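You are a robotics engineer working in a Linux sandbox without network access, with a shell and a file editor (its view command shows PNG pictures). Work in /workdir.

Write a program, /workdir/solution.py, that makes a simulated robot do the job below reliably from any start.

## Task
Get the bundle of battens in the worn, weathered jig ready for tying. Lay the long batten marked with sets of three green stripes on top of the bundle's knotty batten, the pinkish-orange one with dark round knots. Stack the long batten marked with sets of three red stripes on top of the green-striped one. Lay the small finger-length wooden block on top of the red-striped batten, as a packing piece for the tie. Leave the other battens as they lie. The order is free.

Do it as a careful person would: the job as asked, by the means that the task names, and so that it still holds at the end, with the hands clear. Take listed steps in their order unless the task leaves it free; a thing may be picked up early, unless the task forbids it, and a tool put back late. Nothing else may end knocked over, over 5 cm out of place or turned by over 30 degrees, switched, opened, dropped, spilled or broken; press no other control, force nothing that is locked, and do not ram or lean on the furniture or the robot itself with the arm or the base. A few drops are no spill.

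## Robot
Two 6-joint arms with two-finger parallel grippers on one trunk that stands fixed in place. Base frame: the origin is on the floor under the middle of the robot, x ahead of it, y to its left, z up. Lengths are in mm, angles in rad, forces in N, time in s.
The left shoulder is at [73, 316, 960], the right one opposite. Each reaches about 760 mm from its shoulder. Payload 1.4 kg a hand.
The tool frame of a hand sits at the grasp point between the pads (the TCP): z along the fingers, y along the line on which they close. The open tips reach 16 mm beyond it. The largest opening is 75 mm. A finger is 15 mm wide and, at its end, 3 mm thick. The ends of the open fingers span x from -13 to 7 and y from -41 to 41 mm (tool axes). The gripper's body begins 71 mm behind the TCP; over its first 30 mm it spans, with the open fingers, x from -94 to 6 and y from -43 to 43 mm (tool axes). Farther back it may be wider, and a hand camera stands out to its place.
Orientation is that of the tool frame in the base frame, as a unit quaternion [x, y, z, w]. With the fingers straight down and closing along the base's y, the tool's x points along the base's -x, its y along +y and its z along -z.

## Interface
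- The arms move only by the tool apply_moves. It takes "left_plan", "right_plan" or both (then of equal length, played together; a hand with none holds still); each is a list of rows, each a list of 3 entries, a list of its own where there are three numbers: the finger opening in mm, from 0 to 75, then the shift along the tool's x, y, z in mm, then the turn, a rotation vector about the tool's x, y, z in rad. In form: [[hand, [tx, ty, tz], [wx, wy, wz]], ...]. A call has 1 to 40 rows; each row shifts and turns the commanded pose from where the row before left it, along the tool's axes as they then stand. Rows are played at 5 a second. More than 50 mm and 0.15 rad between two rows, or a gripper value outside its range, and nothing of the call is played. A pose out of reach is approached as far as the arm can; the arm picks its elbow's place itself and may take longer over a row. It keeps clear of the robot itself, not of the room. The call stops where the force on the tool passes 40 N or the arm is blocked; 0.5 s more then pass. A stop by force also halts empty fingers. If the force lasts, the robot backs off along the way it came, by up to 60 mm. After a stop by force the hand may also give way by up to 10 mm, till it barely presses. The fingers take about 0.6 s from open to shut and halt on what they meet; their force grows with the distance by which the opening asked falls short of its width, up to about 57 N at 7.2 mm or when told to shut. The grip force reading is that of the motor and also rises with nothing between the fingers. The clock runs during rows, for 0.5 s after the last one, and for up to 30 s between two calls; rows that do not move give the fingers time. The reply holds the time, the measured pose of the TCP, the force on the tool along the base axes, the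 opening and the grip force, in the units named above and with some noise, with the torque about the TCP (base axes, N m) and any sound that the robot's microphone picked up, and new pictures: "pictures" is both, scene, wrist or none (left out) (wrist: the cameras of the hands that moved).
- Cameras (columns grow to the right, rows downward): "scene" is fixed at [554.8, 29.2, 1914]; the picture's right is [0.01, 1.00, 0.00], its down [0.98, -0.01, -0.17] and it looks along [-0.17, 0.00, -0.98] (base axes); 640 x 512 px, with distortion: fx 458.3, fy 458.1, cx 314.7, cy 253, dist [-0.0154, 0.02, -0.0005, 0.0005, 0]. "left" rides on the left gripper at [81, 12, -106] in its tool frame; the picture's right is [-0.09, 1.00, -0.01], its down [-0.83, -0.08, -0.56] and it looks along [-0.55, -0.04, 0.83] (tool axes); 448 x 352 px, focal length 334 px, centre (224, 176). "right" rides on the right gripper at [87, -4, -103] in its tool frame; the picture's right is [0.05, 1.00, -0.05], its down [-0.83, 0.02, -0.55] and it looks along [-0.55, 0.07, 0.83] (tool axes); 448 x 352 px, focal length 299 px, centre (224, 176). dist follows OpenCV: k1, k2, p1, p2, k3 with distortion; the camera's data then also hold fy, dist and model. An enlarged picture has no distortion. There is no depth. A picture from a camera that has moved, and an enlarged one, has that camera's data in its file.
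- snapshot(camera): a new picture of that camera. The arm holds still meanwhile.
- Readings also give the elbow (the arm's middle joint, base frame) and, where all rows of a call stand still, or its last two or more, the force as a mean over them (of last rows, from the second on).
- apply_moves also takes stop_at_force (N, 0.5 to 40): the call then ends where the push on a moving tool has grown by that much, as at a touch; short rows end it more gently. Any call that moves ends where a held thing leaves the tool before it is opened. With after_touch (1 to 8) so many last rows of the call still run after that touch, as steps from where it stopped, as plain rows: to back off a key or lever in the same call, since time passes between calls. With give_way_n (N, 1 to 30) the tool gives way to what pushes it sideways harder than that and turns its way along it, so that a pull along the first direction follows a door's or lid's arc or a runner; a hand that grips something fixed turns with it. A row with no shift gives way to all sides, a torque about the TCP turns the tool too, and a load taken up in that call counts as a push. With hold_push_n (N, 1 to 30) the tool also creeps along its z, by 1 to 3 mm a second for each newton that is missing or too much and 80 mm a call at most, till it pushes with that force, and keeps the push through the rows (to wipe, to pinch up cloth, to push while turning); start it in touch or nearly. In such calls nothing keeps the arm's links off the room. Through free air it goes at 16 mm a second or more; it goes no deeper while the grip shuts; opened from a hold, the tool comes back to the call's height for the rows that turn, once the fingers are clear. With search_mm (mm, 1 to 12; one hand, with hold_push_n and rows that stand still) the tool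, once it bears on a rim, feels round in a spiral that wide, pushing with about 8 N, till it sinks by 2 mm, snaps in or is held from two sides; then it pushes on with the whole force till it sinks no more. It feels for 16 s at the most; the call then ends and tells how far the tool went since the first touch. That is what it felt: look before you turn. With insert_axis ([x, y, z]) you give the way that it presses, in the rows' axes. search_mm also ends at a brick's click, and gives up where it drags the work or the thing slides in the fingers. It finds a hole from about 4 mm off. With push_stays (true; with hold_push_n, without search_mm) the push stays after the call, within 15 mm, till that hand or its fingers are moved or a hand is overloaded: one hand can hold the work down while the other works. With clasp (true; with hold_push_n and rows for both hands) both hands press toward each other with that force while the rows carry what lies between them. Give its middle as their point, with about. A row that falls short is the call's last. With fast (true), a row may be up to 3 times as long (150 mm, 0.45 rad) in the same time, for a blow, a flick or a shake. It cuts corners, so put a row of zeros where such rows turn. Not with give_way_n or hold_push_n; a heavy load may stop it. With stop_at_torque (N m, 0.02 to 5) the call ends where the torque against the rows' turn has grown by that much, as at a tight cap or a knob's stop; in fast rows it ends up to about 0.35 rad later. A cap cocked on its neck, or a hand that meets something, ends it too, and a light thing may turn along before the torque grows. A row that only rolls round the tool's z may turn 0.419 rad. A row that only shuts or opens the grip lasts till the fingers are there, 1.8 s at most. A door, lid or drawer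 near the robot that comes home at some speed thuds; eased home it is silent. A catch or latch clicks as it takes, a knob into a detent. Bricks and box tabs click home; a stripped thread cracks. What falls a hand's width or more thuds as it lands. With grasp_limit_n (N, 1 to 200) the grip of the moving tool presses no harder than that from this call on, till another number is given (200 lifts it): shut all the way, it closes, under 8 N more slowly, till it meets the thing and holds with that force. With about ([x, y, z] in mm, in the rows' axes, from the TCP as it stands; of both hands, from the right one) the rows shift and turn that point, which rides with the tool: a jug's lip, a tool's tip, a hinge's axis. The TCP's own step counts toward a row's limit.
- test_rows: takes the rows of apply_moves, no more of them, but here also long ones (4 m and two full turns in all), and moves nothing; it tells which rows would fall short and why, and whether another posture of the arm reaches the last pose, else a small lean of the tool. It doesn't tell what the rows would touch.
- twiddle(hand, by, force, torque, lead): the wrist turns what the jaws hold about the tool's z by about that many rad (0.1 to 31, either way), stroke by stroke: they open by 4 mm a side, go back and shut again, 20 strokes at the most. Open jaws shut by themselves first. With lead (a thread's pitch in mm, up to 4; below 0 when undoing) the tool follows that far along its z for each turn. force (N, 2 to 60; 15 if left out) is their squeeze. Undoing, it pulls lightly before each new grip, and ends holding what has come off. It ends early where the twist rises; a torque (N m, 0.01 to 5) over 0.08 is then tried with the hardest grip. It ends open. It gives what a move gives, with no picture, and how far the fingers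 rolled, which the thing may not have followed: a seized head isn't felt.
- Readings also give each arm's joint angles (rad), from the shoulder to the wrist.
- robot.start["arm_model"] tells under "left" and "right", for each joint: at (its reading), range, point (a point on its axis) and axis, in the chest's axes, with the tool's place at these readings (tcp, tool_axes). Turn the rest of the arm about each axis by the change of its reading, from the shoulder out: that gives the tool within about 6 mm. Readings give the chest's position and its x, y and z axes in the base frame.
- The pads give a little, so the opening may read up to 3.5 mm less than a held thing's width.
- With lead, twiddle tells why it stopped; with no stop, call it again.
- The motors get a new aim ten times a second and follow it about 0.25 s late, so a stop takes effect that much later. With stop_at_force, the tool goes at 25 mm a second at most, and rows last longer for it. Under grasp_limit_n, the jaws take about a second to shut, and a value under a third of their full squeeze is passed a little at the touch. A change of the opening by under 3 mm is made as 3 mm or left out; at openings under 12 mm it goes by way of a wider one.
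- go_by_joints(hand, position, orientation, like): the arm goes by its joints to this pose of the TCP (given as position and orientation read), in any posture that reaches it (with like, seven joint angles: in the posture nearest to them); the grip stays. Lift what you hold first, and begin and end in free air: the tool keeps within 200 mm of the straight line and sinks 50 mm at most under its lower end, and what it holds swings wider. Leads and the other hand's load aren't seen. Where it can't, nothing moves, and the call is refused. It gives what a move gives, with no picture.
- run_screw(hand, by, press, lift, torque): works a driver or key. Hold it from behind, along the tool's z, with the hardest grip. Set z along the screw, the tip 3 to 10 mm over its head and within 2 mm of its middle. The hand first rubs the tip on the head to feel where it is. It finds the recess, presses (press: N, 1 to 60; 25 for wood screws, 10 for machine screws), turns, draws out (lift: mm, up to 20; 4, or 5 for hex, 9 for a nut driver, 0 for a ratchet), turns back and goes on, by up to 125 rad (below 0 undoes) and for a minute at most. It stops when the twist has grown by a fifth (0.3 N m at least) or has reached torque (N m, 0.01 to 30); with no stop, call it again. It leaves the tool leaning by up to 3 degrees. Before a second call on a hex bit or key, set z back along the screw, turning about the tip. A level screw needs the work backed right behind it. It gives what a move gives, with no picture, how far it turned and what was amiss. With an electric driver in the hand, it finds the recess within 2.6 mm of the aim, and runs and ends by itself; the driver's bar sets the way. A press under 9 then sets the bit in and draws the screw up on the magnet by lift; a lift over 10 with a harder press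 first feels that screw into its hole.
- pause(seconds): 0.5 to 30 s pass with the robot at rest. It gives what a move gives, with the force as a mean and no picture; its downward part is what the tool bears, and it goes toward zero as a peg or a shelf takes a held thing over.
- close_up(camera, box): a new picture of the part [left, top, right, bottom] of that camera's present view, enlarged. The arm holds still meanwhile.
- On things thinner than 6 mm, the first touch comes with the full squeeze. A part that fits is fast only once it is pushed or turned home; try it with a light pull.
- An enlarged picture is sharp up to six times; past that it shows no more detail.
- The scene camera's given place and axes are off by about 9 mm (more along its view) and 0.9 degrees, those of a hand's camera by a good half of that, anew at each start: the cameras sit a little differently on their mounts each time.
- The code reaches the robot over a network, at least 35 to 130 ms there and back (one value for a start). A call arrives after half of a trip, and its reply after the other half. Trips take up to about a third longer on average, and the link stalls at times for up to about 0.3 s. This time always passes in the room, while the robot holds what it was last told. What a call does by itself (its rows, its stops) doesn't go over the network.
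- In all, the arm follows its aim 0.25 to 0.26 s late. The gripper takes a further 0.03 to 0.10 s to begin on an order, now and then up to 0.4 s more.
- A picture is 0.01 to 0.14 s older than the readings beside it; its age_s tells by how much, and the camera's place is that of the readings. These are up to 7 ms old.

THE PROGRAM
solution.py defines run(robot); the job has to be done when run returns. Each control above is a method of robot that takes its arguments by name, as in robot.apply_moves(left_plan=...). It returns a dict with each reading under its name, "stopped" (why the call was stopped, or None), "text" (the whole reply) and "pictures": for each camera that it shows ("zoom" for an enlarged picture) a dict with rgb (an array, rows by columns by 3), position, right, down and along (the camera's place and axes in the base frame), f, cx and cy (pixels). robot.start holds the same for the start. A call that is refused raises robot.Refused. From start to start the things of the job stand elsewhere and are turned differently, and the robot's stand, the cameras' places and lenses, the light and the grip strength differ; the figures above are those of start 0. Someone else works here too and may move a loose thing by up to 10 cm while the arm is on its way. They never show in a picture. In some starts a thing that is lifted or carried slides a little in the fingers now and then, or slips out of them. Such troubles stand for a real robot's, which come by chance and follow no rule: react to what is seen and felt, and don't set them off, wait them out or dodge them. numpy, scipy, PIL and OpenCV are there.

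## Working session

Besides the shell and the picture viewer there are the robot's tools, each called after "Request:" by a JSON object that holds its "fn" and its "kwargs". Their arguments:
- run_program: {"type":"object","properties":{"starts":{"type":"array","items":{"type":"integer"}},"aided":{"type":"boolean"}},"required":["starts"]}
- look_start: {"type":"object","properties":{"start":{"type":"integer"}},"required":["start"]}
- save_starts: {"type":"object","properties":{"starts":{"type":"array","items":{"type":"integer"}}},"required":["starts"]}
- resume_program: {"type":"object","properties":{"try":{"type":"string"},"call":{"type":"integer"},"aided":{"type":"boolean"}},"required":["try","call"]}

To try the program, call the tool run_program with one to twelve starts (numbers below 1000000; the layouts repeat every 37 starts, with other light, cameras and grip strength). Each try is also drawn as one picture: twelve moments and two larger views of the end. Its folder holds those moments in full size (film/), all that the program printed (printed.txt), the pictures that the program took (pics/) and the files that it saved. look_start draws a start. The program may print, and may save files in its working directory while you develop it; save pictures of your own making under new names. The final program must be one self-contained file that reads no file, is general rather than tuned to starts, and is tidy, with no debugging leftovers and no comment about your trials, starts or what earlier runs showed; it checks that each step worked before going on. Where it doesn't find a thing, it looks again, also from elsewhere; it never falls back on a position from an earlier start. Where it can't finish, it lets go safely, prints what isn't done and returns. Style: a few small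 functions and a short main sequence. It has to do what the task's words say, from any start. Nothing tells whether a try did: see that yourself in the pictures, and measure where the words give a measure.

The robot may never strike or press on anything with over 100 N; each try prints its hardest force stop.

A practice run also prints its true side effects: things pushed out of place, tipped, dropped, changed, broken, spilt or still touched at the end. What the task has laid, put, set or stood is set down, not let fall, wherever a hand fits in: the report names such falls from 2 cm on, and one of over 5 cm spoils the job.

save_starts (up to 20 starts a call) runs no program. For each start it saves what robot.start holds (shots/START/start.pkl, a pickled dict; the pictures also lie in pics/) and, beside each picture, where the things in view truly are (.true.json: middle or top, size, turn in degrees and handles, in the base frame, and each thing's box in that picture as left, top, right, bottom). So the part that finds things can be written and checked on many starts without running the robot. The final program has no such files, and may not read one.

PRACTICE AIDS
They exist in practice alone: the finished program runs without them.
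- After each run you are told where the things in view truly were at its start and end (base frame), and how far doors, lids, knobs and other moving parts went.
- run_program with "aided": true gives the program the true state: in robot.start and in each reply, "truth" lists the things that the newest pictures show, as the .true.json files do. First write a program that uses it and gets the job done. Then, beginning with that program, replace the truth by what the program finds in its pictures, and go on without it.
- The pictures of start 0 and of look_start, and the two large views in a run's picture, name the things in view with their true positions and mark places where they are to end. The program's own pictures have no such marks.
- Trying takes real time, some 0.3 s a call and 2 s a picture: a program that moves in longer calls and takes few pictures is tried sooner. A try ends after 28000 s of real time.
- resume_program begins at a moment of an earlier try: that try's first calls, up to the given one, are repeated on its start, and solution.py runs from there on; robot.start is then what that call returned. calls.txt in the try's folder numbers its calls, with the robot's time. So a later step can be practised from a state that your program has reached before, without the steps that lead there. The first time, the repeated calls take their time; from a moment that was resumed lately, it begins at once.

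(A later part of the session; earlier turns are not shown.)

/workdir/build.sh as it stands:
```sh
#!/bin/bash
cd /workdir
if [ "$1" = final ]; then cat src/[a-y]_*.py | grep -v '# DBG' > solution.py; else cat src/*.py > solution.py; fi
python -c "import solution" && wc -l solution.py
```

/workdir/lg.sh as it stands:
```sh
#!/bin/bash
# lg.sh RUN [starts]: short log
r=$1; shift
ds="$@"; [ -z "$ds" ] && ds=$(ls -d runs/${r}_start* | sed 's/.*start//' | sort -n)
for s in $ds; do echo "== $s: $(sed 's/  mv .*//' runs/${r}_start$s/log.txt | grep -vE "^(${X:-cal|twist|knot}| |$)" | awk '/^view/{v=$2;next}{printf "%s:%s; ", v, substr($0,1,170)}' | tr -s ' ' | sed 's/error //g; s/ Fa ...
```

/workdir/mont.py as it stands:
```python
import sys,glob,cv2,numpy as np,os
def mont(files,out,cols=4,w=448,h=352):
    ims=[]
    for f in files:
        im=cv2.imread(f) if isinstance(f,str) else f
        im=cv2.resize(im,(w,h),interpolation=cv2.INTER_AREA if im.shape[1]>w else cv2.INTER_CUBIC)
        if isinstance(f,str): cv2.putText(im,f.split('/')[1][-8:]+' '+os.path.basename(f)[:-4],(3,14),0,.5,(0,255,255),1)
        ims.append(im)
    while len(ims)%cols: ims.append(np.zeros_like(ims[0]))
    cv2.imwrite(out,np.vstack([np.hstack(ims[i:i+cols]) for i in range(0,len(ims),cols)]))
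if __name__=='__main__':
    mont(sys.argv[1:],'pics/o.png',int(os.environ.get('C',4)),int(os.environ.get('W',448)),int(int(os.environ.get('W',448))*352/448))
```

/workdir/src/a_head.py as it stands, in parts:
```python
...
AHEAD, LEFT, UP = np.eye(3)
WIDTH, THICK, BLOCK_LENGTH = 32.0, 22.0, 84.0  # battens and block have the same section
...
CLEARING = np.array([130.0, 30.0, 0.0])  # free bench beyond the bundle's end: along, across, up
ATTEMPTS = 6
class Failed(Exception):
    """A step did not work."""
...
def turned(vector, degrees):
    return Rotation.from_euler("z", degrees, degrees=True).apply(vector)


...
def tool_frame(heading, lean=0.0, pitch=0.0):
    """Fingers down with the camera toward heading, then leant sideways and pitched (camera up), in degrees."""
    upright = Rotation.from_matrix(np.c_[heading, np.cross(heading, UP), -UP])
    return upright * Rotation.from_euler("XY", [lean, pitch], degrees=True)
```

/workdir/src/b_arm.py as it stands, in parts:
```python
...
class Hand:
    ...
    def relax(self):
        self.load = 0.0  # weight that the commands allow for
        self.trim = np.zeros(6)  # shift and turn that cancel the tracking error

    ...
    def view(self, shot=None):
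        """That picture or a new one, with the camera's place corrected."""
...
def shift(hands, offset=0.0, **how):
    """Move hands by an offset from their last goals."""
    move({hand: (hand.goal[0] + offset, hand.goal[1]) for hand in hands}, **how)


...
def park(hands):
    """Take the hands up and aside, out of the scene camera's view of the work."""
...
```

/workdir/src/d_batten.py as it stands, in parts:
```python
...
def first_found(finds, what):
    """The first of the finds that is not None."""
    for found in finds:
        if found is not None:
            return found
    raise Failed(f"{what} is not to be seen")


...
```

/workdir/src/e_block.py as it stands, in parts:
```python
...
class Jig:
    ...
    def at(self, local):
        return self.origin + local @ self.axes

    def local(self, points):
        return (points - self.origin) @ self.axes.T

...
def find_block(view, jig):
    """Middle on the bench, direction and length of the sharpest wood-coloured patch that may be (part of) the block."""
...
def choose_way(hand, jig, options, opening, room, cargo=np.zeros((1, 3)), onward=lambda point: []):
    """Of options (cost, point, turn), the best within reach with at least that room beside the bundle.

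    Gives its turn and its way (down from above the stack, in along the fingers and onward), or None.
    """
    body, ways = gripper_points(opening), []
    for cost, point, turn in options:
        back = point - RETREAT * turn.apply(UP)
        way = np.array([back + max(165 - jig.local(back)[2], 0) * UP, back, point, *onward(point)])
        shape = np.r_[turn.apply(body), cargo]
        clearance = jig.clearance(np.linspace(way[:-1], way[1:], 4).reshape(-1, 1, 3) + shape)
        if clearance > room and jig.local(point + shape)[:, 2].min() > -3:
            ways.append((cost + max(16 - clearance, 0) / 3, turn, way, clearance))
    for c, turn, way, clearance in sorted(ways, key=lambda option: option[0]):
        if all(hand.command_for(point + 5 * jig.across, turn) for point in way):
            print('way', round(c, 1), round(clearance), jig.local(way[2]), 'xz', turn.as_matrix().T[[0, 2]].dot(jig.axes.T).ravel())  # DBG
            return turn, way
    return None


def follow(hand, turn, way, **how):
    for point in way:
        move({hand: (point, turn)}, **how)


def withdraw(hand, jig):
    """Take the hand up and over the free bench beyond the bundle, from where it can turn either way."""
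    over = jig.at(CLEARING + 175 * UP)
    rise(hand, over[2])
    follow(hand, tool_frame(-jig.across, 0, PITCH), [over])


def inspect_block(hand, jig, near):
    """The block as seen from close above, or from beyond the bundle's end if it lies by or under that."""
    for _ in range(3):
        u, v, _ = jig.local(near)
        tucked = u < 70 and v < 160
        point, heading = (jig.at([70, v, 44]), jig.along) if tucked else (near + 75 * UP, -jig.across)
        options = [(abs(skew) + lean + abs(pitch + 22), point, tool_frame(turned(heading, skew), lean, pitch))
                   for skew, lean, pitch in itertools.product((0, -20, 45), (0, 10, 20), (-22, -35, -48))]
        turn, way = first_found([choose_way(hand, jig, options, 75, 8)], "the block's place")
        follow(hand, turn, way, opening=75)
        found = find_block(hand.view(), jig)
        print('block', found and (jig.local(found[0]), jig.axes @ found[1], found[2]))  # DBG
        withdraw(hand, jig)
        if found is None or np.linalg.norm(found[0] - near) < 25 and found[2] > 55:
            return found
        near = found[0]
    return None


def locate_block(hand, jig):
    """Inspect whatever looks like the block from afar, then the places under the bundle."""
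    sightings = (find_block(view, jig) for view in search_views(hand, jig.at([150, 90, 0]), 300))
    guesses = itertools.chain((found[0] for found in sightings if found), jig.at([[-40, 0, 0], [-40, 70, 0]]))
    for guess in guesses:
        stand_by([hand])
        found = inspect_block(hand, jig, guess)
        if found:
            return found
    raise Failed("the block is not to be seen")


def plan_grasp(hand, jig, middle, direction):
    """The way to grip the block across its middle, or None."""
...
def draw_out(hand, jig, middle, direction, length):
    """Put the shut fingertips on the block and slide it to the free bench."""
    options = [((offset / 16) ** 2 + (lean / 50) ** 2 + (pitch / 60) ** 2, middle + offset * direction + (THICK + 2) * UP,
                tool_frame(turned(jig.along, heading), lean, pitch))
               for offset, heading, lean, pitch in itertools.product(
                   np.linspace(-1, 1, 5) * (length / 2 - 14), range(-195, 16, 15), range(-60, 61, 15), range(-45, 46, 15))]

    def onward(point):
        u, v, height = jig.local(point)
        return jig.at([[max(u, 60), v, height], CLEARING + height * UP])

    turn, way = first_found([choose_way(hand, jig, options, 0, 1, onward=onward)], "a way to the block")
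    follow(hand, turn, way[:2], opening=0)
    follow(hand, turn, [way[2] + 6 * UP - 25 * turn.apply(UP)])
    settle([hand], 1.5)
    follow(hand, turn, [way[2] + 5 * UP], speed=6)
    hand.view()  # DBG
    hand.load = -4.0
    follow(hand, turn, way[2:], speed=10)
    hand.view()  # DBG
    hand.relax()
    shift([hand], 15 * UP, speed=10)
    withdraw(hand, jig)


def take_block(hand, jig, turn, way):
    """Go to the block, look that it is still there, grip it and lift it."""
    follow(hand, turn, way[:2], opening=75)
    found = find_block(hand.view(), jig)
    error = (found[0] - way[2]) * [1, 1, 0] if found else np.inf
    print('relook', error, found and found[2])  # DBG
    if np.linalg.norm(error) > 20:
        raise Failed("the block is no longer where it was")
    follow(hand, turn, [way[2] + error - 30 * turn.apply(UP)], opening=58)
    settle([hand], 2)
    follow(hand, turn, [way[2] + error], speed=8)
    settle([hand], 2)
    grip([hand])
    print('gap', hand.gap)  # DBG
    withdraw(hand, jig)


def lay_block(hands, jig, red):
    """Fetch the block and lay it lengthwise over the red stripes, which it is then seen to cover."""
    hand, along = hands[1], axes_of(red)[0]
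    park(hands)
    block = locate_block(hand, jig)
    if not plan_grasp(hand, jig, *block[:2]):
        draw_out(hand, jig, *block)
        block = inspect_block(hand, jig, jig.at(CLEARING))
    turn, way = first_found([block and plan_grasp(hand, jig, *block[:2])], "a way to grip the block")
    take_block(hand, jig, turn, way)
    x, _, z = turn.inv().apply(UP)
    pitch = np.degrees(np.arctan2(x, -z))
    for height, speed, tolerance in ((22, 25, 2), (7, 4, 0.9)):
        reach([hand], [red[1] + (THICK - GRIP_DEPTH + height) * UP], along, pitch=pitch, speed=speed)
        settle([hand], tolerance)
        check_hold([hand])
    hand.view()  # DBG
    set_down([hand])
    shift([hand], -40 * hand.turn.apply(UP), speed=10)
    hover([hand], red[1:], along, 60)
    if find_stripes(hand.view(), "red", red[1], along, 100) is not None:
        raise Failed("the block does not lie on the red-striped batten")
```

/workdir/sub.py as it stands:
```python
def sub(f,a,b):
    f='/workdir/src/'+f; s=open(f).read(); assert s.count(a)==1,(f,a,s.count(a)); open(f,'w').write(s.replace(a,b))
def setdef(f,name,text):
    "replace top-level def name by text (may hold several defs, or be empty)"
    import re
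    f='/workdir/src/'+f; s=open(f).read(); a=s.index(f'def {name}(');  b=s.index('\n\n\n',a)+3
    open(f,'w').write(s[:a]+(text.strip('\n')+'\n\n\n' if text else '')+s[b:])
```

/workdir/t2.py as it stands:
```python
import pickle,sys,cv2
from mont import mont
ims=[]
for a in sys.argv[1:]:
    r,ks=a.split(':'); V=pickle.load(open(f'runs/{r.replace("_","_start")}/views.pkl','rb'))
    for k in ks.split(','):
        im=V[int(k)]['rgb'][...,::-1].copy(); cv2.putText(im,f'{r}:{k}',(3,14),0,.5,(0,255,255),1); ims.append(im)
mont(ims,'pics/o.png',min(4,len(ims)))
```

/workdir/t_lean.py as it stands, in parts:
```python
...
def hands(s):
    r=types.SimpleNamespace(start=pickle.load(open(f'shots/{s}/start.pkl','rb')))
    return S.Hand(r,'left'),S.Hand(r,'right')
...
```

View /workdir/pics/o.png

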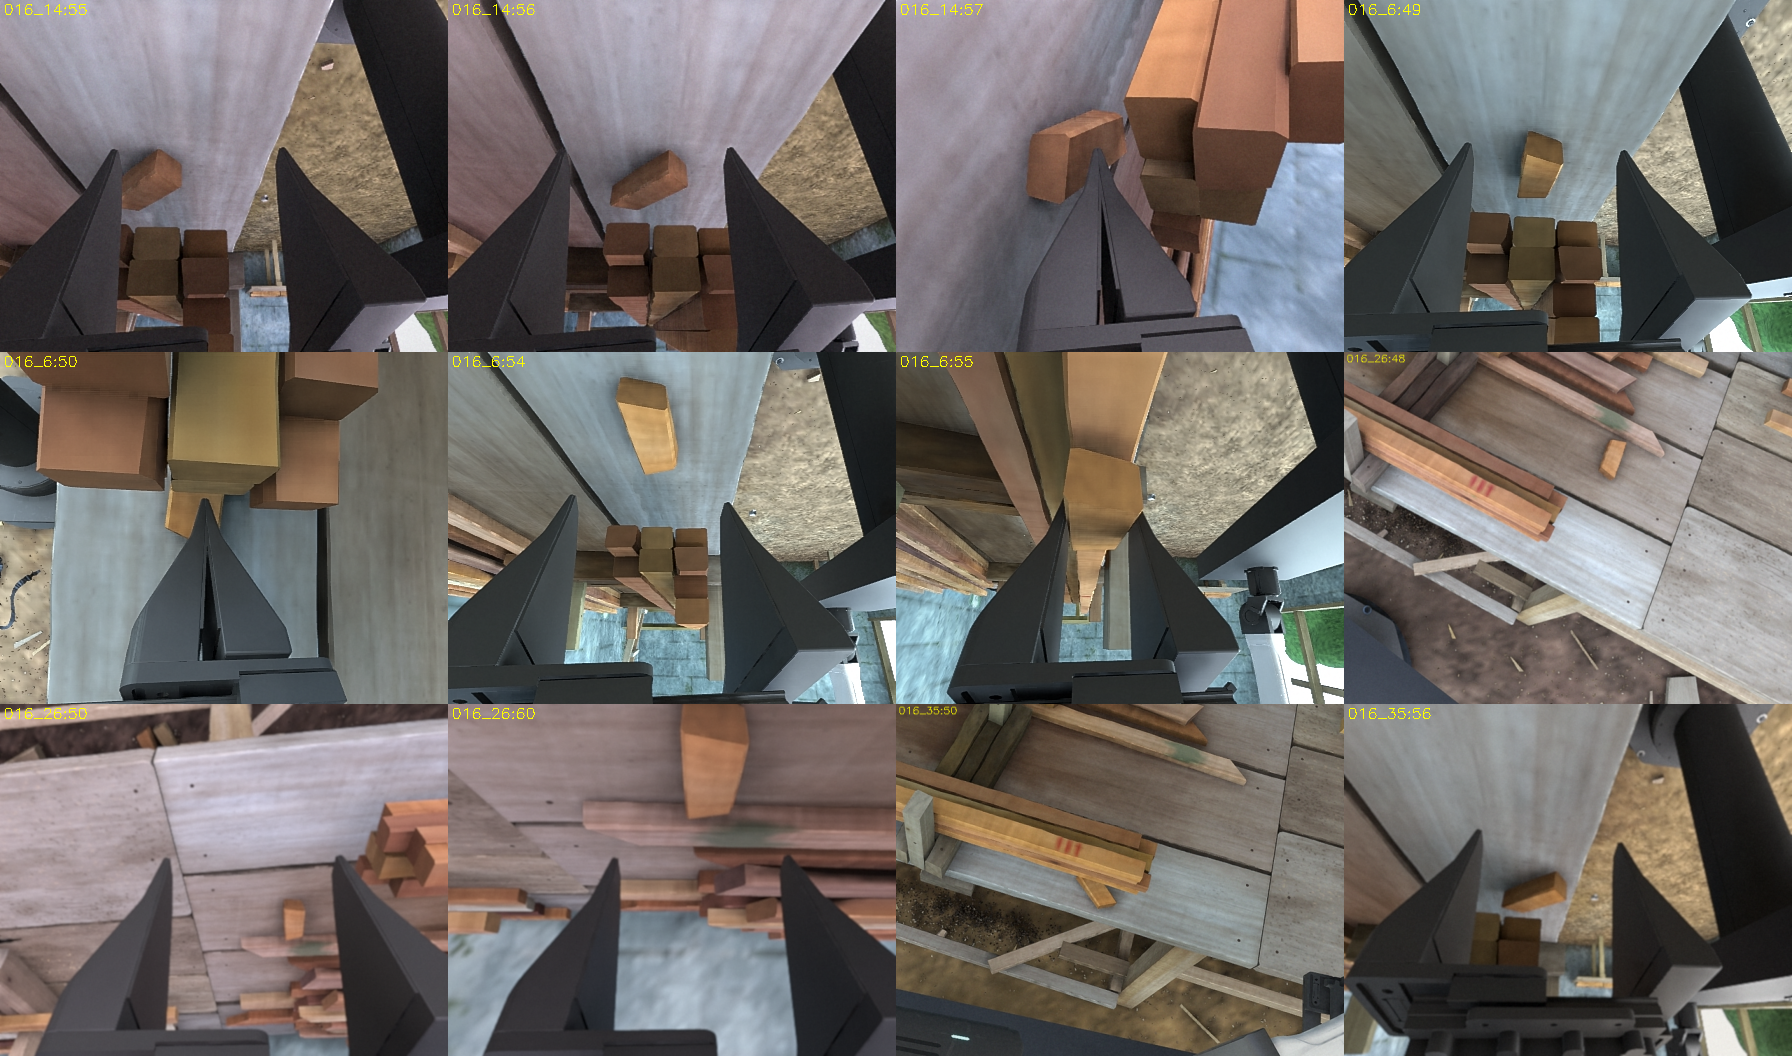

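```bash
cd /workdir && for a in 14:57 14:65 6:50 22:50 35:57; do grep -B2 -A5 "^view ${a#*:} " runs/016_start${a%:*}/log.txt | grep mv | cut -c1-170 | sed 's/.*| r//' ; echo; done; grep -E '^(way [1-9]|block)' runs/016_start14/log.txt | tail -9 | cut -c1-100;  python t2.py 016_14:58,65,66 016_6:51 016_22:50,51 016_35:57,58
```

```text
 [ 457. -211.  803.] e[ 0.   0.  -0.8] r[ 0.2  0.  -0.2] t[-2.  2.  6.] ln60 g0.0
 [ 462. -189.  792.] e[ 1.4 -0.3  4.7] r[ 0.3 -0.6 -0.4] t[-2.  2.  6.] ln60 g0.0
 [ 462. -189.  787.] e[ 1.6 -2.3  1.6] r[-1.3 -0.9 -0.3] t[-2.  2.  6.] ln60 g0.0
 [ 460. -270.  787.] e[-2.1  0.1 -7.9] r[-2.4 -1.1  0.8] t[-2.  2.  6.] ln60 g0.0
 [ 452. -340.  787.] e[-1.9 -2.2 -9. ] r[-2.4 -1.8  1.4] t[-2.  2.  6.] ln60 g0.0
 [ 452. -340.  802.] e[-1.4  0.9 -7.8] r[-0.4  0.7  0.4] t[0. 0. 0.] ln60 g0.0

 [ 463. -209.  803.] e[ 2.3 -0.9 -1.1] r[ 0.  -0.3 -0.1] t[0. 2. 6.] ln60 g0.0
 [ 468. -187.  792.] e[ 3.7 -0.8  3.9] r[ 0.4 -1.  -0.2] t[0. 2. 6.] ln60 g0.0
 [ 468. -187.  787.] e[ 3.2 -2.6  1.3] r[-1.4 -0.8 -0.5] t[0. 2. 6.] ln60 g0.0
 [ 466. -271.  787.] e[ 0.2 -2.2 -9.4] r[-2.6 -1.1  1.1] t[0. 2. 6.] ln60 g0.0
 [ 452. -340.  787.] e[ 1.4 -2.5 -9.5] r[-2.3 -2.1  1.5] t[0. 2. 6.] ln60 g0.0
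 [ 452. -340.  802.] e[ 0.1 -0.7 -4.5] r[-0.4  0.4  0.6] t[0. 0. 0.] ln60 g0.0

 [ 402. -330.  817.] e[-0.4  0.6 -1.2] r[ 0.2  0.1 -0.3] t[ 2. -2.  0.] ln0 g0.0
 [ 405. -313.  798.] e[ 3.1 -3.7  4.5] r[-0.6 -0.7 -0.2] t[ 2. -2.  0.] ln0 g0.0
 [ 405. -313.  793.] e[ 1.5 -4.7 -0.2] r[-1.6 -0.4 -0. ] t[ 2. -2.  0.] ln0 g0.0
 [ 396. -376.  793.] e[2.3 2.  0.6] r[-0.1 -0.3 -0.2] t[ 2. -2.  0.] ln0 g0.0
 [ 387. -446.  793.] e[  2.4  -3.8 -10.2] r[-2.3 -0.3  0.6] t[ 2. -2.  0.] ln0 g0.0
 [ 387. -446.  808.] e[-1.4  2.5 -5.2] r[0.3 0.8 0.7] t[0. 0. 0.] ln0 g0.0

 [ 411. -236.  828.] e[ 0.8 -0.6 -0.7] r[ 0.1  0.1 -0. ] t[ 3. -0. -0.] ln30 g0.0
 [ 423. -237.  805.] e[-0.2 -0.7 -0.8] r[ 0.1  0.4 -0.1] t[ 3. -0. -0.] ln30 g0.0
 [ 423. -237.  800.] e[-2.5 -1.5 -2.7] r[-0.2  1.1 -0. ] t[ 3. -0. -0.] ln30 g0.0
 [ 418. -343.  800.] e[-2.2  6.3 -2.3] r[0.8 0.7 0.7] t[ 3. -0. -0.] ln30 g0.0
 [ 483. -416.  800.] e[-3.7  8.  -2.2] r[1.1 1.1 0.7] t[ 3. -0. -0.] ln30 g0.0
 [ 483. -416.  815.] e[-1.5  2.5 -4.7] r[0.4 0.5 0.3] t[0. 0. 0.] ln30 g0.0

 [ 389. -224.  818.] e[ 0.3 -0.3 -0.4] r[ 0.3 -0.2  0. ] t[2. 2. 2.] ln30 g0.0
 [ 403. -222.  796.] e[-1.1  0.4 -0.5] r[ 0.3  0.2 -0. ] t[2. 2. 2.] ln30 g0.0
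 [ 403. -222.  791.] e[-5.1 -0.5 -3.4] r[-0.5  1.3 -0.1] t[2. 2. 2.] ln30 g0.0
 [ 389. -344.  791.] e[-1.2  9.7 -2.7] r[0.6 0.2 0.8] t[2. 2. 2.] ln30 g0.0
 [ 436. -419.  791.] e[-4.3 11.6 -2.2] r[1.2 0.9 0.4] t[2. 2. 2.] ln30 g0.0
 [ 436. -419.  806.] e[-1.9  1.9 -8.3] r[0.6 0.5 0.1] t[0. 0. 0.] ln30 g0.0

block (array([-14.4,  49.7,   0. ]), array([-0.8,  0.6,  0. ]), 80.20000457763672)
block (array([-18.5,  48.9,   0. ]), array([-0.8,  0.6,  0. ]), 78.55540466308594)
block (array([-17.3,  49.4,   0. ]), array([-0.8,  0.6,  0. ]), 79.7971420288086)
way 2.1 18 [-7.2 41.2 24. ] xz [-0.3 -1.   0.  -0.8  0.2 -0.5]
block (array([-2.5, 47.5,  0. ]), array([-0.8,  0.6,  0. ]), 77.93538665771484)
block (array([-5.2, 47.4,  0. ]), array([-0.8,  0.6,  0. ]), 78.0)
block (array([-4.9, 47.2,  0. ]), array([-0.8,  0.6,  0. ]), 77.836181640625)
way 1.0 15 [-4.9 47.2 24. ] xz [-0.7 -0.   0.7 -0.7 -0.  -0.7]
block (array([120.2,  32. ,   0. ]), array([-0.8,  0.6,  0. ]), 79.04479217529297)
```

View /workdir/pics/o.png

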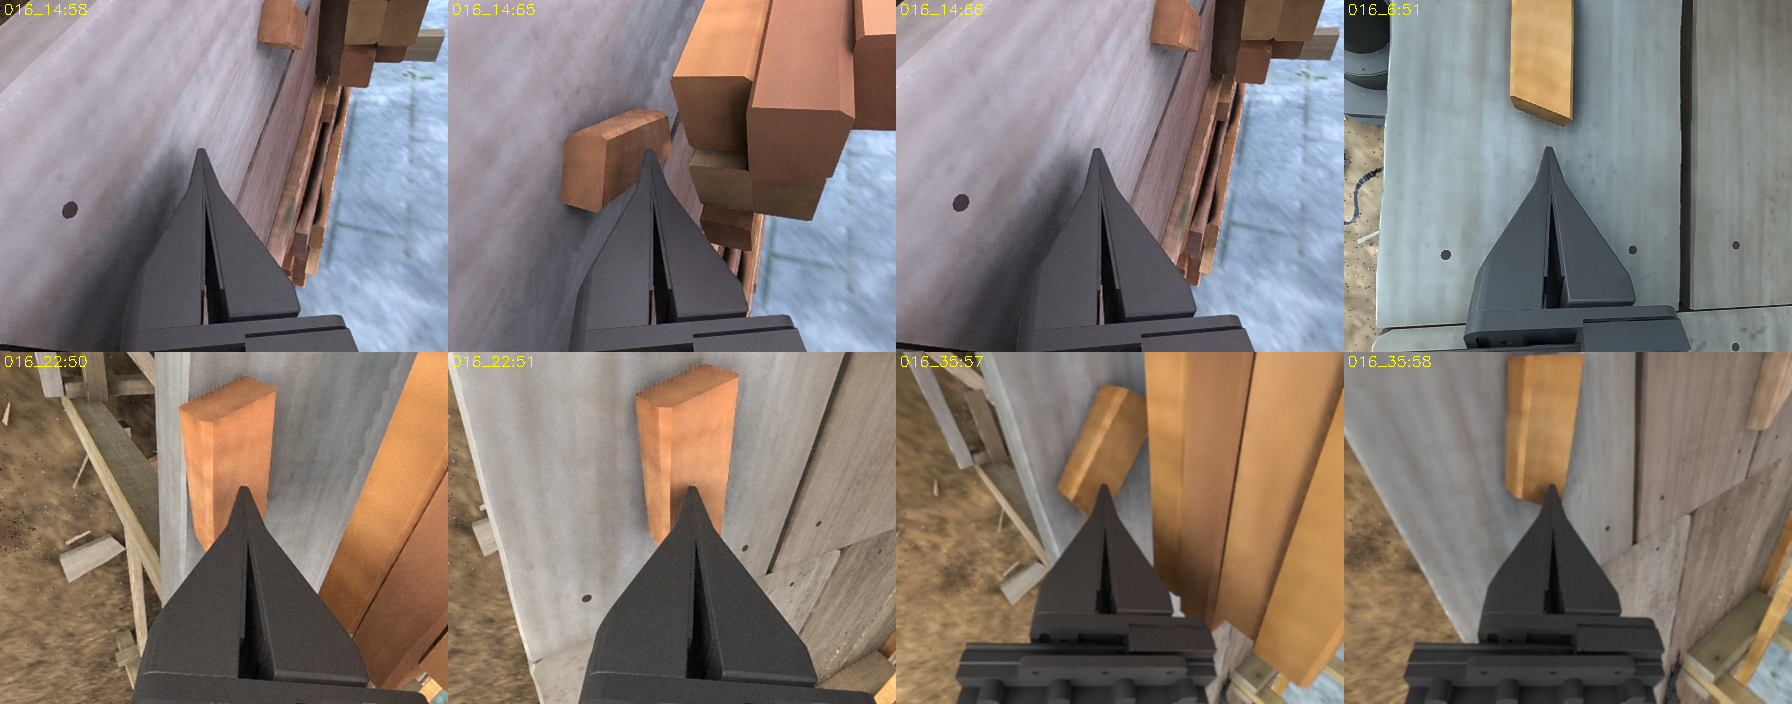

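```bash
cd /workdir && python - <<'E'
from sub import *
setdef('e_block.py','inspect_block','''
def inspect_block(hand, jig, near):
    """The block as seen from close above, or from beyond the bundle's end if it lies by or under that."""
    for _ in range(3):
        u, v, _ = jig.local(near)
        tucked = u < 70 and v < 160
        options = []
        for skew, lean, pitch in itertools.product((0, -20, 45), (0, 10, 20), (-20, -32, -45)):
            turn = tool_frame(turned(jig.along if tucked else -jig.across, skew), lean, pitch)
            point = jig.at([72, v, 40]) if tucked else near + THICK * UP + turn.apply([25, 0, -70])
            options.append(((abs(skew) + lean - pitch) / 5, point, turn))
        follow(hand, *first_found([choose_way(hand, jig, options, 75, 8)], "the block's place"), opening=75)
        found = find_block(hand.view(), jig)
        print('block', *(found and (jig.local(found[0])[:2], np.degrees(np.arctan2(*(jig.axes @ found[1])[1::-1])).round(), round(found[2])) or ()))  # DBG
        withdraw(hand, jig)
        if found is None or np.linalg.norm(found[0] - near) < 30 and found[2] > 45:
            return found
        near = found[0]
    return None
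''')
sub('e_block.py','''    hand.load = -4.0
    follow(hand, turn, way[2:], speed=10)
    hand.view()  # DBG
    hand.relax()
    shift([hand], 15 * UP, speed=10)
    withdraw(hand, jig)
''','''    hand.load = -8.0
    for point in np.linspace(way[2:-1], way[3:], 6, axis=1).reshape(-1, 3):
        follow(hand, turn, [point], speed=6)
        if hand.tip[2] < point[2] - 10:  # slid off the block
            break
    hand.view()  # DBG
    hand.relax()
    shift([hand], 10 * UP, speed=10)
    withdraw(hand, jig)
    return middle + point - way[2]
''')
sub('e_block.py','''    """Put the shut fingertips on the block and slide it to the free bench."""''','''    """Put the shut fingertips on the block and slide it toward the free bench; gives where it should then lie."""''')
sub('e_block.py','''    follow(hand, turn, way[:2], opening=75)
    found''','''    follow(hand, turn, [*way[:2], way[2] - 55 * turn.apply(UP)], opening=75)
    found''')
sub('e_block.py','''    block = locate_block(hand, jig)
    if not plan_grasp(hand, jig, *block[:2]):
        draw_out(hand, jig, *block)
        block = inspect_block(hand, jig, jig.at(CLEARING))
    turn, way = first_found([block and plan_grasp(hand, jig, *block[:2])], "a way to grip the block")
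''','''    turn, way = free_block(hand, jig)
''')
sub('e_block.py','''def take_block(''','''def free_block(hand, jig):
    """Find the block, draw it out for as long as it cannot be gripped, and give the way to grip it."""
    block = locate_block(hand, jig)
    for _ in range(ATTEMPTS):
        grasp = plan_grasp(hand, jig, *block[:2])
        if grasp:
            return grasp
        block = inspect_block(hand, jig, draw_out(hand, jig, *block)) or locate_block(hand, jig)
    raise Failed("the block does not come free")


def take_block(''')
sub('e_block.py','''    sightings = (find_block''','''    park([hand])
    sightings = (find_block''')
sub('e_block.py','''    park(hands)
    turn, way''','''    park(hands[:1])
    turn, way''')
sub('e_block.py',"print('way', round(c, 1), round(clearance), jig.local(way[2]), 'xz', turn.as_matrix().T[[0, 2]].dot(jig.axes.T).ravel())","print(f'way{opening}', round(c, 1), round(clearance), jig.local(way[2]).round(), 'hlp', (Rotation.from_matrix(jig.axes) * turn * Rotation.from_euler('x', np.pi)).as_euler('ZXY', degrees=True).round() * [1, 1, -1])")
E
./build.sh
```

```text
823 solution.py
```

Request:
{"fn": "run_program", "kwargs": {"starts": [5,14,18,21,26,31]}}

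```text
start 5: the program ran to its end; ended at 330 s after 226 calls; force stops 0; side effects: none; picture: runs/017_start5/film.png
truly, at the start (base frame, mm): green-marked batten middle [496.0, 392.0, 894.0], turned -90.0 degrees; knotty batten middle [428.0, 379.0, 872.0], turned -91.0 degrees; red-marked batten middle [556.0, 383.0, 850.0], turned -90.0 degrees; short batten end middle [495.0, -254.0, 790.0], turned 24.0 degrees; wooden batten middle [428.0, 383.0, 850.0], turned -91.0 degrees; wooden batten middle [461.0, 382.0, 872.0], turned -91.0 degrees; wooden batten middle [461.0, 379.0, 850.0], turned -91.0 degrees; wooden batten middle [493.0, 393.0, 872.0], turned -91.0 degrees; wooden batten middle [493.0, 375.0, 850.0], turned -91.0 degrees
truly, at the end (base frame, mm): green-marked batten middle [428.0, 389.0, 894.0], turned -91.0 degrees; knotty batten middle [428.0, 379.0, 872.0], turned -91.0 degrees; red-marked batten middle [427.0, 385.0, 916.0], turned -91.0 degrees; short batten end middle [420.0, -143.0, 943.0], turned 89.0 degrees; wooden batten middle [428.0, 383.0, 850.0], turned -91.0 degrees; wooden batten middle [461.0, 382.0, 872.0], turned -91.0 degrees; wooden batten middle [461.0, 379.0, 850.0], turned -91.0 degrees; wooden batten middle [493.0, 393.0, 872.0], turned -91.0 degrees; wooden batten middle [493.0, 375.0, 850.0], turned -91.0 degrees

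start 14: the program ran to its end; ended at 1904 s after 1018 calls; force stops 2, the hardest at 40 N; side effects: none; picture: runs/017_start14/film.png
truly, at the start (base frame, mm): green-marked batten middle [505.0, 460.0, 878.0], turned -89.0 degrees; knotty batten middle [436.0, 446.0, 856.0], turned -90.0 degrees; red-marked batten middle [585.0, 493.0, 834.0], turned -87.0 degrees; short batten end middle [486.0, -172.0, 774.0], turned 53.0 degrees; wooden batten middle [436.0, 450.0, 834.0], turned -90.0 degrees; wooden batten middle [469.0, 450.0, 856.0], turned -90.0 degrees; wooden batten middle [469.0, 447.0, 834.0], turned -90.0 degrees; wooden batten middle [502.0, 461.0, 856.0], turned -90.0 degrees; wooden batten middle [502.0, 443.0, 834.0], turned -90.0 degrees
truly, at the end (base frame, mm): green-marked batten middle [438.0, 459.0, 878.0], turned -90.0 degrees; knotty batten middle [437.0, 446.0, 856.0], turned -90.0 degrees; red-marked batten middle [438.0, 460.0, 900.0], turned -90.0 degrees; short batten end middle [488.0, -171.0, 779.0], turned 19.0 degrees; wooden batten middle [437.0, 450.0, 834.0], turned -90.0 degrees; wooden batten middle [470.0, 451.0, 856.0], turned -90.0 degrees; wooden batten middle [470.0, 448.0, 834.0], turned -90.0 degrees; wooden batten middle [502.0, 462.0, 856.0], turned -90.0 degrees; wooden batten middle [502.0, 443.0, 834.0], turned -90.0 degrees
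EXC  789, in persist
    raise Failed(mishap) from None
<run_path>.Failed: the block does not come free

start 18: the program ran to its end; ended at 440 s after 281 calls; force stops 0; side effects: none; picture: runs/017_start18/film.png
truly, at the start (base frame, mm): green-marked batten middle [539.0, 417.0, 885.0], turned -90.0 degrees; knotty batten middle [471.0, 404.0, 863.0], turned -91.0 degrees; red-marked batten middle [630.0, 445.0, 841.0], turned -90.0 degrees; short batten end middle [426.0, -171.0, 781.0], turned -130.0 degrees; wooden batten middle [471.0, 408.0, 841.0], turned -91.0 degrees; wooden batten middle [503.0, 407.0, 863.0], turned -91.0 degrees; wooden batten middle [503.0, 404.0, 841.0], turned -91.0 degrees; wooden batten middle [536.0, 418.0, 863.0], turned -91.0 degrees; wooden batten middle [536.0, 400.0, 841.0], turned -91.0 degrees
truly, at the end (base frame, mm): green-marked batten middle [472.0, 419.0, 885.0], turned -91.0 degrees; knotty batten middle [471.0, 404.0, 863.0], turned -91.0 degrees; red-marked batten middle [474.0, 421.0, 907.0], turned -91.0 degrees; short batten end middle [469.0, -91.0, 929.0], turned -93.0 degrees; wooden batten middle [471.0, 408.0, 841.0], turned -91.0 degrees; wooden batten middle [504.0, 407.0, 863.0], turned -91.0 degrees; wooden batten middle [536.0, 418.0, 863.0], turned -91.0 degrees; wooden batten middle [536.0, 400.0, 841.0], turned -91.0 degrees

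start 21: the program ran to its end; ended at 351 s after 233 calls; force stops 0; side effects: none; picture: runs/017_start21/film.png
truly, at the start (base frame, mm): green-marked batten middle [525.0, 460.0, 881.0], turned -87.0 degrees; knotty batten middle [457.0, 444.0, 859.0], turned -88.0 degrees; red-marked batten middle [632.0, 495.0, 837.0], turned -84.0 degrees; short batten end middle [542.0, -304.0, 777.0], turned 55.0 degrees; wooden batten middle [457.0, 448.0, 837.0], turned -88.0 degrees; wooden batten middle [490.0, 449.0, 859.0], turned -88.0 degrees; wooden batten middle [490.0, 445.0, 837.0], turned -88.0 degrees; wooden batten middle [522.0, 461.0, 859.0], turned -88.0 degrees; wooden batten middle [523.0, 443.0, 837.0], turned -88.0 degrees
truly, at the end (base frame, mm): green-marked batten middle [456.0, 460.0, 881.0], turned -88.0 degrees; knotty batten middle [456.0, 444.0, 859.0], turned -88.0 degrees; red-marked batten middle [457.0, 461.0, 903.0], turned -88.0 degrees; short batten end middle [473.0, -66.0, 925.0], turned 91.0 degrees; wooden batten middle [457.0, 448.0, 837.0], turned -88.0 degrees; wooden batten middle [488.0, 449.0, 859.0], turned -88.0 degrees; wooden batten middle [490.0, 445.0, 837.0], turned -88.0 degrees; wooden batten middle [520.0, 461.0, 859.0], turned -88.0 degrees; wooden batten middle [522.0, 443.0, 837.0], turned -88.0 degrees

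start 26: the program ran to its end; ended at 237 s after 170 calls; force stops 0; side effects: none; picture: runs/017_start26/film.png
truly, at the start (base frame, mm): green-marked batten middle [476.0, 432.0, 879.0], turned -83.0 degrees; knotty batten middle [410.0, 412.0, 857.0], turned -84.0 degrees; red-marked batten middle [537.0, 431.0, 835.0], turned -83.0 degrees; short batten end middle [711.0, -272.0, 775.0], turned 10.0 degrees; wooden batten middle [409.0, 416.0, 835.0], turned -84.0 degrees; wooden batten middle [442.0, 419.0, 857.0], turned -84.0 degrees; wooden batten middle [442.0, 415.0, 835.0], turned -84.0 degrees; wooden batten middle [473.0, 434.0, 857.0], turned -84.0 degrees; wooden batten middle [475.0, 415.0, 835.0], turned -84.0 degrees
truly, at the end (base frame, mm): green-marked batten middle [410.0, 427.0, 879.0], turned -84.0 degrees; knotty batten middle [410.0, 412.0, 857.0], turned -84.0 degrees; red-marked batten middle [412.0, 427.0, 901.0], turned -84.0 degrees; short batten end middle [464.0, -86.0, 923.0], turned 95.0 degrees; wooden batten middle [409.0, 416.0, 835.0], turned -84.0 degrees; wooden batten middle [442.0, 419.0, 857.0], turned -84.0 degrees; wooden batten middle [473.0, 434.0, 857.0], turned -84.0 degrees; wooden batten middle [475.0, 415.0, 835.0], turned -84.0 degrees

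start 31: the program ran to its end; ended at 1006 s after 606 calls; force stops 0; side effects: none; picture: runs/017_start31/film.png
truly, at the start (base frame, mm): green-marked batten middle [471.0, 453.0, 891.0], turned -85.0 degrees; knotty batten middle [404.0, 434.0, 869.0], turned -85.0 degrees; red-marked batten middle [569.0, 537.0, 847.0], turned -82.0 degrees; short batten end middle [533.0, -157.0, 787.0], turned -49.0 degrees; wooden batten middle [404.0, 438.0, 847.0], turned -85.0 degrees; wooden batten middle [437.0, 440.0, 869.0], turned -85.0 degrees; wooden batten middle [468.0, 454.0, 869.0], turned -85.0 degrees; wooden batten middle [470.0, 436.0, 847.0], turned -85.0 degrees
truly, at the end (base frame, mm): green-marked batten middle [406.0, 447.0, 891.0], turned -86.0 degrees; knotty batten middle [404.0, 434.0, 869.0], turned -85.0 degrees; red-marked batten middle [405.0, 445.0, 913.0], turned -85.0 degrees; short batten end middle [444.0, -80.0, 935.0], turned 95.0 degrees; wooden batten middle [404.0, 438.0, 847.0], turned -85.0 degrees; wooden batten middle [436.0, 440.0, 869.0], turned -85.0 degrees; wooden batten middle [437.0, 437.0, 847.0], turned -85.0 degrees; wooden batten middle [470.0, 461.0, 869.0], turned -85.0 degrees; wooden batten middle [473.0, 443.0, 847.0], turned -85.0 degrees
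```

```bash
cd /workdir && X='cal|twist|knot|gaps|way75' N=1500 ./lg.sh 017
```

```text
== 5: 37:green [65.7 71.6] [-0.5 0.2]; 39:green [-1.6 -1. ] [0.9 0.9]; 45:red [127.7 132. ] [-68.1 -67.9]; 47:red [-1. -2.5] [-0.1 -0.7]; 49:block [-22.5 68.9] 115.0 81; 50:block [-21.5 70. ] 115.0 82; 50:way0 3.1 15 [-16. 58. 24.] hlp [-75. -60. -45.]; 53:block [-12.8 74.8] 108.0 87; 54:block [-12.5 75. ] 108.0 86; 54:way0 2.0 17 [-12. 75. 24.] hlp [-75. -60. -45.]; 57:block [130. 39.9] 106.0 91; 57:way58 0.0 68 [130. 40. 7.] hlp [-74. -0. -15.]; 58:relook [-1.9 0.8 -0. ] 87.72534942626953; 58:gap 21.2; 
== 14: 37:green [64.8 70.4] [ 0. -0.1]; 39:green [-1. -2.5] [0.3 0.3]; 45:red [147. 175.] [-65.5 -67.1]; 47:red [143.9 137.9] [-64.9 -66. ]; 49:red [ 0. -1.] [-0.5 -0.8]; 55:block [-34.1 49.3] 141.0 75; 56:block [-39.1 50.5] 141.0 79; 56:way0 5.1 8 [-29. 43. 24.] hlp [-135. -60. 30.]; 59:block [-39.2 50.3] 142.0 79; 60:block [-39.5 50.6] 141.0 80; 60:way0 5.2 8 [-29. 42. 24.] hlp [-135. -60. 30.]; 63:block [-39.4 50.2] 141.0 79; 64:block [-39.4 50.2] 141.0 79; 64:way0 5.2 7 [-29. 42. 24.] hlp [-135. -60. 30.]; 67:block [-39.8 49.8] 141.0 80; 68:block [-39.9 50.2] 141.0 81; 68:way0 5.3 7 [-30. 42. 24.] hlp [-135. -60. 30.]; 71:block [-44.3 45.5] 124.0 78; 72:block [-44.1 45.6] 124.0 77; 72:way0 6.6 3 [-37. 35. 24.] hlp [-135. -60. 30.]; 75:block [-43.2 45.3] 124.0 78; 76:block [-42.9 44.9] 124.0 78; 76:way0 6.2 4 [-36. 34. 24.] hlp [-135. -60. 30.]; 79:block [-42.4 44.6] 125.0 78; 80:block [-42.3 44.8] 124.0 79; 80:lay_block: the block does not come free; 86:block [-38.2 41.5] 124.0 73; 87:block [-42.7 44.8] 124.0 78; 87:way0 6.2 4 [-36. 34. 24.] hlp [-135. -60. 30.]; 90:block [-42.9 44.4] 124.0 78; 91:block [-42.9 44.8] 123.0 78; 91:way0 6.2 4 [-36. 34. 24.] hlp [-135. -60. 30.]; 94:block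 [-43.1 44.1] 124.0 78; 95:block [-42.8 44. ] 124.0 78; 95:way0 6.2 4 [-36. 34. 24.] hlp [-135. -60. 30.]; 98:block [-48.6 40.8] 114.0 78; 99:block [-47.8 40.7] 114.0 78; 99:way0 7.1 2 [-43. 29. 24.] hlp [-135. -60. 30.]; 102:block [-50.9 38.8] 109.0 78; 102:way0 7.4 6 [-43. 15. 24.] hlp [15.
== 18: 37:green [65.3 78.2] [ 0.3 -0. ]; 39:green [-0. 1.4] [ 0.2 -1.1]; 45:red [155.4 172.9] [-64.7 -62.3]; 47:red [142.1 138.7] [-64.9 -64.1]; 49:red [1.5 3. ] [-0.2 -0.6]; 51:block [-61.7 -39.6] 143.0 58; 51:way0 0.4 19 [-62. -40. 24.] hlp [-180. -30. -0.]; 54:block [-44.1 -27.7] 145.0 77; 55:block [-46.5 -29.5] 153.0 76; 55:way0 0.4 16 [-46. -29. 24.] hlp [-180. -30. -0.]; 58:block [-25.1 -32.5] 161.0 77; 59:block [-25.9 -32.6] 162.0 77; 59:way0 0.4 17 [-26. -33. 24.] hlp [-180. -30. -0.]; 62:block [ 19.2 -28.1] 145.0 76; 63:block [ 16.7 -30.3] 153.0 77; 63:way58 2.4 12 [ 17. -30. 7.] hlp [-27. 0. -40.]; 64:relook [-1.5 -4. -0. ] 71.69207000732422; 64:gap 30.8; 
== 21: 37:green [65.3 71.9] [0.3 0.4]; 39:green [-1. -2.] [-0. 0.5]; 45:red [174.3 208.3] [-63.2 -65. ]; 45:stopped in row 8 (left hand): the held thing left the tool; the commanded pose is now the measured one; 45:lay_batten: a move was stopped: stopped in row 8 (left hand): the held thing left the tool; the commanded pose is now the measured one; 45:resync right [ -3.2 4.8 -13.2]; 51:red [166.7 191.1] [-63.4 -65.4]; 53:red [139.9 140.7] [-64.6 -66.1]; 55:red [ 0.6 -1. ] [-0.8 -0.7]; 57:block [93.9 58.6] 145.0 82; 57:way58 0.5 29 [94. 59. 7.] hlp [-35. 0. -28.]; 58:relook [ 1.9 2.9 -0. ] 83.40821075439453; 58:gap 31.4; 
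== 26: 37:green [66.4 71. ] [-0.4 -0.9]; 39:green [ 0. -1.] [-0.2 -0.2]; 45:red [126.5 132.6] [-65.7 -67.1]; 47:red [ 2. -0.] [-0.2 -0.4]; 49:block [ 47.2 228.9] 93.0 77; 49:way58 1.0 31 [ 47. 229. 7.] hlp [-87. 0. -40.]; 50:relook [-4.2 -0.8 -0. ] 70.18910217285156; 50:gap 31.5; 
== 31: 37:green [66.8 72.7] [-0.6 0.1]; 39:green [-2. -4.7] [-0.2 1.7]; 41:green [1. 0.2] [-0.4 2. ]; 48:red [171.4 199. ] [-63. -69.7]; 50:red [132.1 130.5] [-63.3 -68. ]; 52:red [-0. -1.1] [ 0.2 -1.2]; 54:block [-53.1 77.4] 36.0 69; 54:way0 7.9 3 [-37. 89. 24.] hlp [-75. -60. -45.]; 57:block [-49.2 62.8] 45.0 90; 58:block [-48.7 63.2] 48.0 88; 58:way0 7.4 2 [-39. 74. 24.] hlp [-150. -60. 30.]; 61:block [-26.7 49. ] 60.0 78; 62:block [-26.6 49. ] 60.0 78; 62:way0 3.8 13 [-20. 60. 24.] hlp [-75. -60. -45.]; 65:block [-25.3 37.2] 66.0 88; 66:block [-24.3 37.5] 67.0 87; 66:way0 3.7 13 [-18. 51. 24.] hlp [-75. -60. -45.]; 69:block [-1.5 41.3] 69.0 81; 69:way0 0.7 16 [-2. 41. 24.] hlp [180. -15. 45.]; 72:block [-0.8 40.2] 71.0 83; 73:block [-2.4 41.6] 70.0 81; 73:way0 0.7 16 [-2. 42. 24.] hlp [180. -15. 45.]; 76:block [-2.2 41.2] 71.0 84; 77:block [-3.3 41.7] 69.0 80; 77:lay_block: the block does not come free; 80:block [-2.9 41.7] 70.0 81; 80:way0 0.9 15 [-3. 42. 24.] hlp [180. -15. 45.]; 83:block [-4.3 41.2] 73.0 84; 84:block [-5.3 42.2] 71.0 80; 84:way0 1.3 16 [-1. 55. 24.] hlp [165. -15. 45.]; 87:block [-7.6 41.2] 73.0 80; 88:block [-8.6 43.7] 72.0 80; 88:way0 1.7 17 [-9. 44. 24.] hlp [-150. -60. 30.]; 91:block [-6.9 43.6] 77.0 78; 92:block [-6.7 43.2] 77.0 79; 92:way0 1.5 16 [-7. 43. 24.] hlp [-120. -60. -0.]; 95:block [12.7 40.9] 72.0 79; 95:way0 0.2 19 [13. 41. 24.] hlp [165. 0. 30.]; 98:block [23. 31.9] 72.0 88; 99:block [23.3 32.9] 72.0 90; 99:way0 0.1 22 [23. 33. 24.] h
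```

```bash
cd /workdir && ls runs | tail -3 && grep -n -B4 -A1 'stopped in' runs/017_start14/log.txt | grep -v '^--' | cut -c1-260 | head -14; for a in 14:57 18:52 31:70 5:51; do echo $a; grep -A9 "^view ${a#*:} " runs/017_start${a%:*}/log.txt | grep 'mv follow<draw' | sed 's/.*| r//' | cut -c1-70; done; python t2.py 017_14:57,58 017_18:52,53 017_31:70,71 017_5:51,52
```

```text
017_start26
017_start31
017_start5
924-  mv follow<draw_out<free_block | r [ 471. -169.  793.] e[ 1.5 -9.1  6.2] r[ 0.4  0.  -1.3] t[2. 3. 1.] ln60 g0.0
925-view 150 right
926-  mv follow<draw_out<free_block | r [ 471. -169.  788.] e[ 2.6 -8.3  8.1] r[ 1.1 -0.5 -1.2] t[2. 3. 1.] ln60 g0.0
927-  mv follow<draw_out<free_block | r [ 471. -189.  788.] e[3.6 8.  7.8] r[ 1.3 -1.9  0.7] t[2. 3. 1.] ln60 g0.0
928:stops so far: 1, the hardest at 40 N stopped in row 5 (right hand): the force on the tool passed its limit at 40 N (the readings are from after the stop); the commanded pose is now the measured one  mv follow<draw_out<free_block | r [ 470. -210.  788.] e[ 
929:lay_block: a move was stopped: stopped in row 5 (right hand): the force on the tool passed its limit at 40 N (the readings are from after the stop); the commanded pose is now the measured one
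930-stops so far: 1, the hardest at 40 N  mv stand_by<park<lay_block | l [330. 350. 995.] e[-0.1 -1.7  1.8] r[-0.2 -0.6 -0. ] t[0. 0. 0.] ln0 g74.8
1004-stops so far: 1, the hardest at 40 N  mv follow<draw_out<free_block | r [ 457. -168.  793.] e[  3.6 -10.6   5.5] r[-0.7 -0.1 -1.1] t[0. 0. 0.] ln60 g0.0
1005-view 162 right
1006-stops so far: 1, the hardest at 40 N  mv follow<draw_out<free_block | r [ 457. -168.  788.] e[  4.5 -10.1   7.6] r[ 0.3 -0.3 -1.1] t[0. 0. 0.] ln60 g0.0
1007-stops so far: 1, the hardest at 40 N  mv follow<draw_out<free_block | r [ 457. -188.  788.] e[6.8 1.6 8. ] r[ 0.6 -1.7  0.3] t[0. 0. 0.] ln60 g0.0
1008:stops so far: 2, the hardest at 40 N stopped in row 4 (right hand): the force on the tool passed its limit at 40 N (the readings are from after the stop); the commanded pose is now the measured one  mv follow<draw_out<free_block | r [ 456. -209.  788.] e[
1009:lay_block: a move was stopped: stopped in row 4 (right hand): the force on the tool passed its limit at 40 N (the readings are from after the stop); the commanded pose is now the measured one
1010-stops so far: 2, the hardest at 40 N  mv stand_by<park<lay_block | l [330. 350. 995.] e[-3.2 -6.6 -1.3] r[-0.1 -0.1  0.1] t[0. 0. 0.] ln0 g74.8
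14:57
 [ 472. -181.  788.] e[ 1.  -4.2 -1.1] r[-1.9 -1.  -0.5] t[1. 2. 6.] l
 [ 472. -199.  788.] e[-0.1  2.1 -0.6] r[-1.4 -1.2  0.3] t[1. 2. 6.] l
 [ 472. -217.  788.] e[ -1.9  -5.2 -17.1] r[-4.4 -1.4  0.5] t[1. 2. 6.
18:52
 [ 403. -189.  801.] e[-11.1  -3.3  -7.4] r[-1.   2.8  0.5] t[1. 0. 3.
 [ 402. -214.  801.] e[-9.4  6.9 -7.4] r[0.4 3.1 1.6] t[1. 0. 3.] ln30
 [ 401. -238.  801.] e[-9.5  6.9 -7.4] r[1.  3.1 1.6] t[1. 0. 3.] ln30
 [ 399. -262.  801.] e[-32.5  -4.  -24.9] r[-1.6  8.1  0.6] t[1. 0. 3.
31:70
 [ 504. -213.  799.] e[3.  0.3 2.1] r[ 0.8 -0.5 -0.4] t[-3.  1.  1.] l
 [ 505. -225.  799.] e[2.1 3.1 2.4] r[ 0.8 -0.3 -0.2] t[-3.  1.  1.] l
 [ 507. -238.  799.] e[-1.5  5.5 -2.2] r[-0.1  0.2  0.7] t[-3.  1.  1.
 [ 508. -250.  799.] e[-4.6 15.3 -2.5] r[-0.3  0.9  1.7] t[-3.  1.  1.
 [ 509. -262.  799.] e[-4.5 15.3 -3. ] r[-0.5  1.4  1.6] t[-3.  1.  1.
 [ 510. -274.  799.] e[-4.7 16.1 -2.1] r[-0.2  1.1  1.6] t[-3.  1.  1.
 [ 510. -274.  799.] e[-4.7 16.2 -2.2] r[-0.2  1.3  1.7] t[-3.  1.  1.
 [ 509. -289.  799.] e[-4.3 15.7 -2.3] r[-0.3  1.   2. ] t[-3.  1.  1.
 [ 509. -303.  799.] e[-3.  13.8 -2.7] r[-0.6  0.8  1.7] t[-3.  1.  1.
5:51
 [ 489. -264.  803.] e[-0.4 -1.7 -3.9] r[-0.4  0.8 -0.5] t[-1. -0. -4.
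 [ 490. -279.  803.] e[-2.1  7.2 -4. ] r[0.6 1.1 0.7] t[-1. -0. -4.] l
 [ 490. -294.  803.] e[-3.9  8.9 -3.9] r[1.3 1.6 0.6] t[-1. -0. -4.] l
 [ 490. -310.  803.] e[ -6.    2.4 -23.9] r[-2.8  2.9 -0.5] t[-1. -0. 
```

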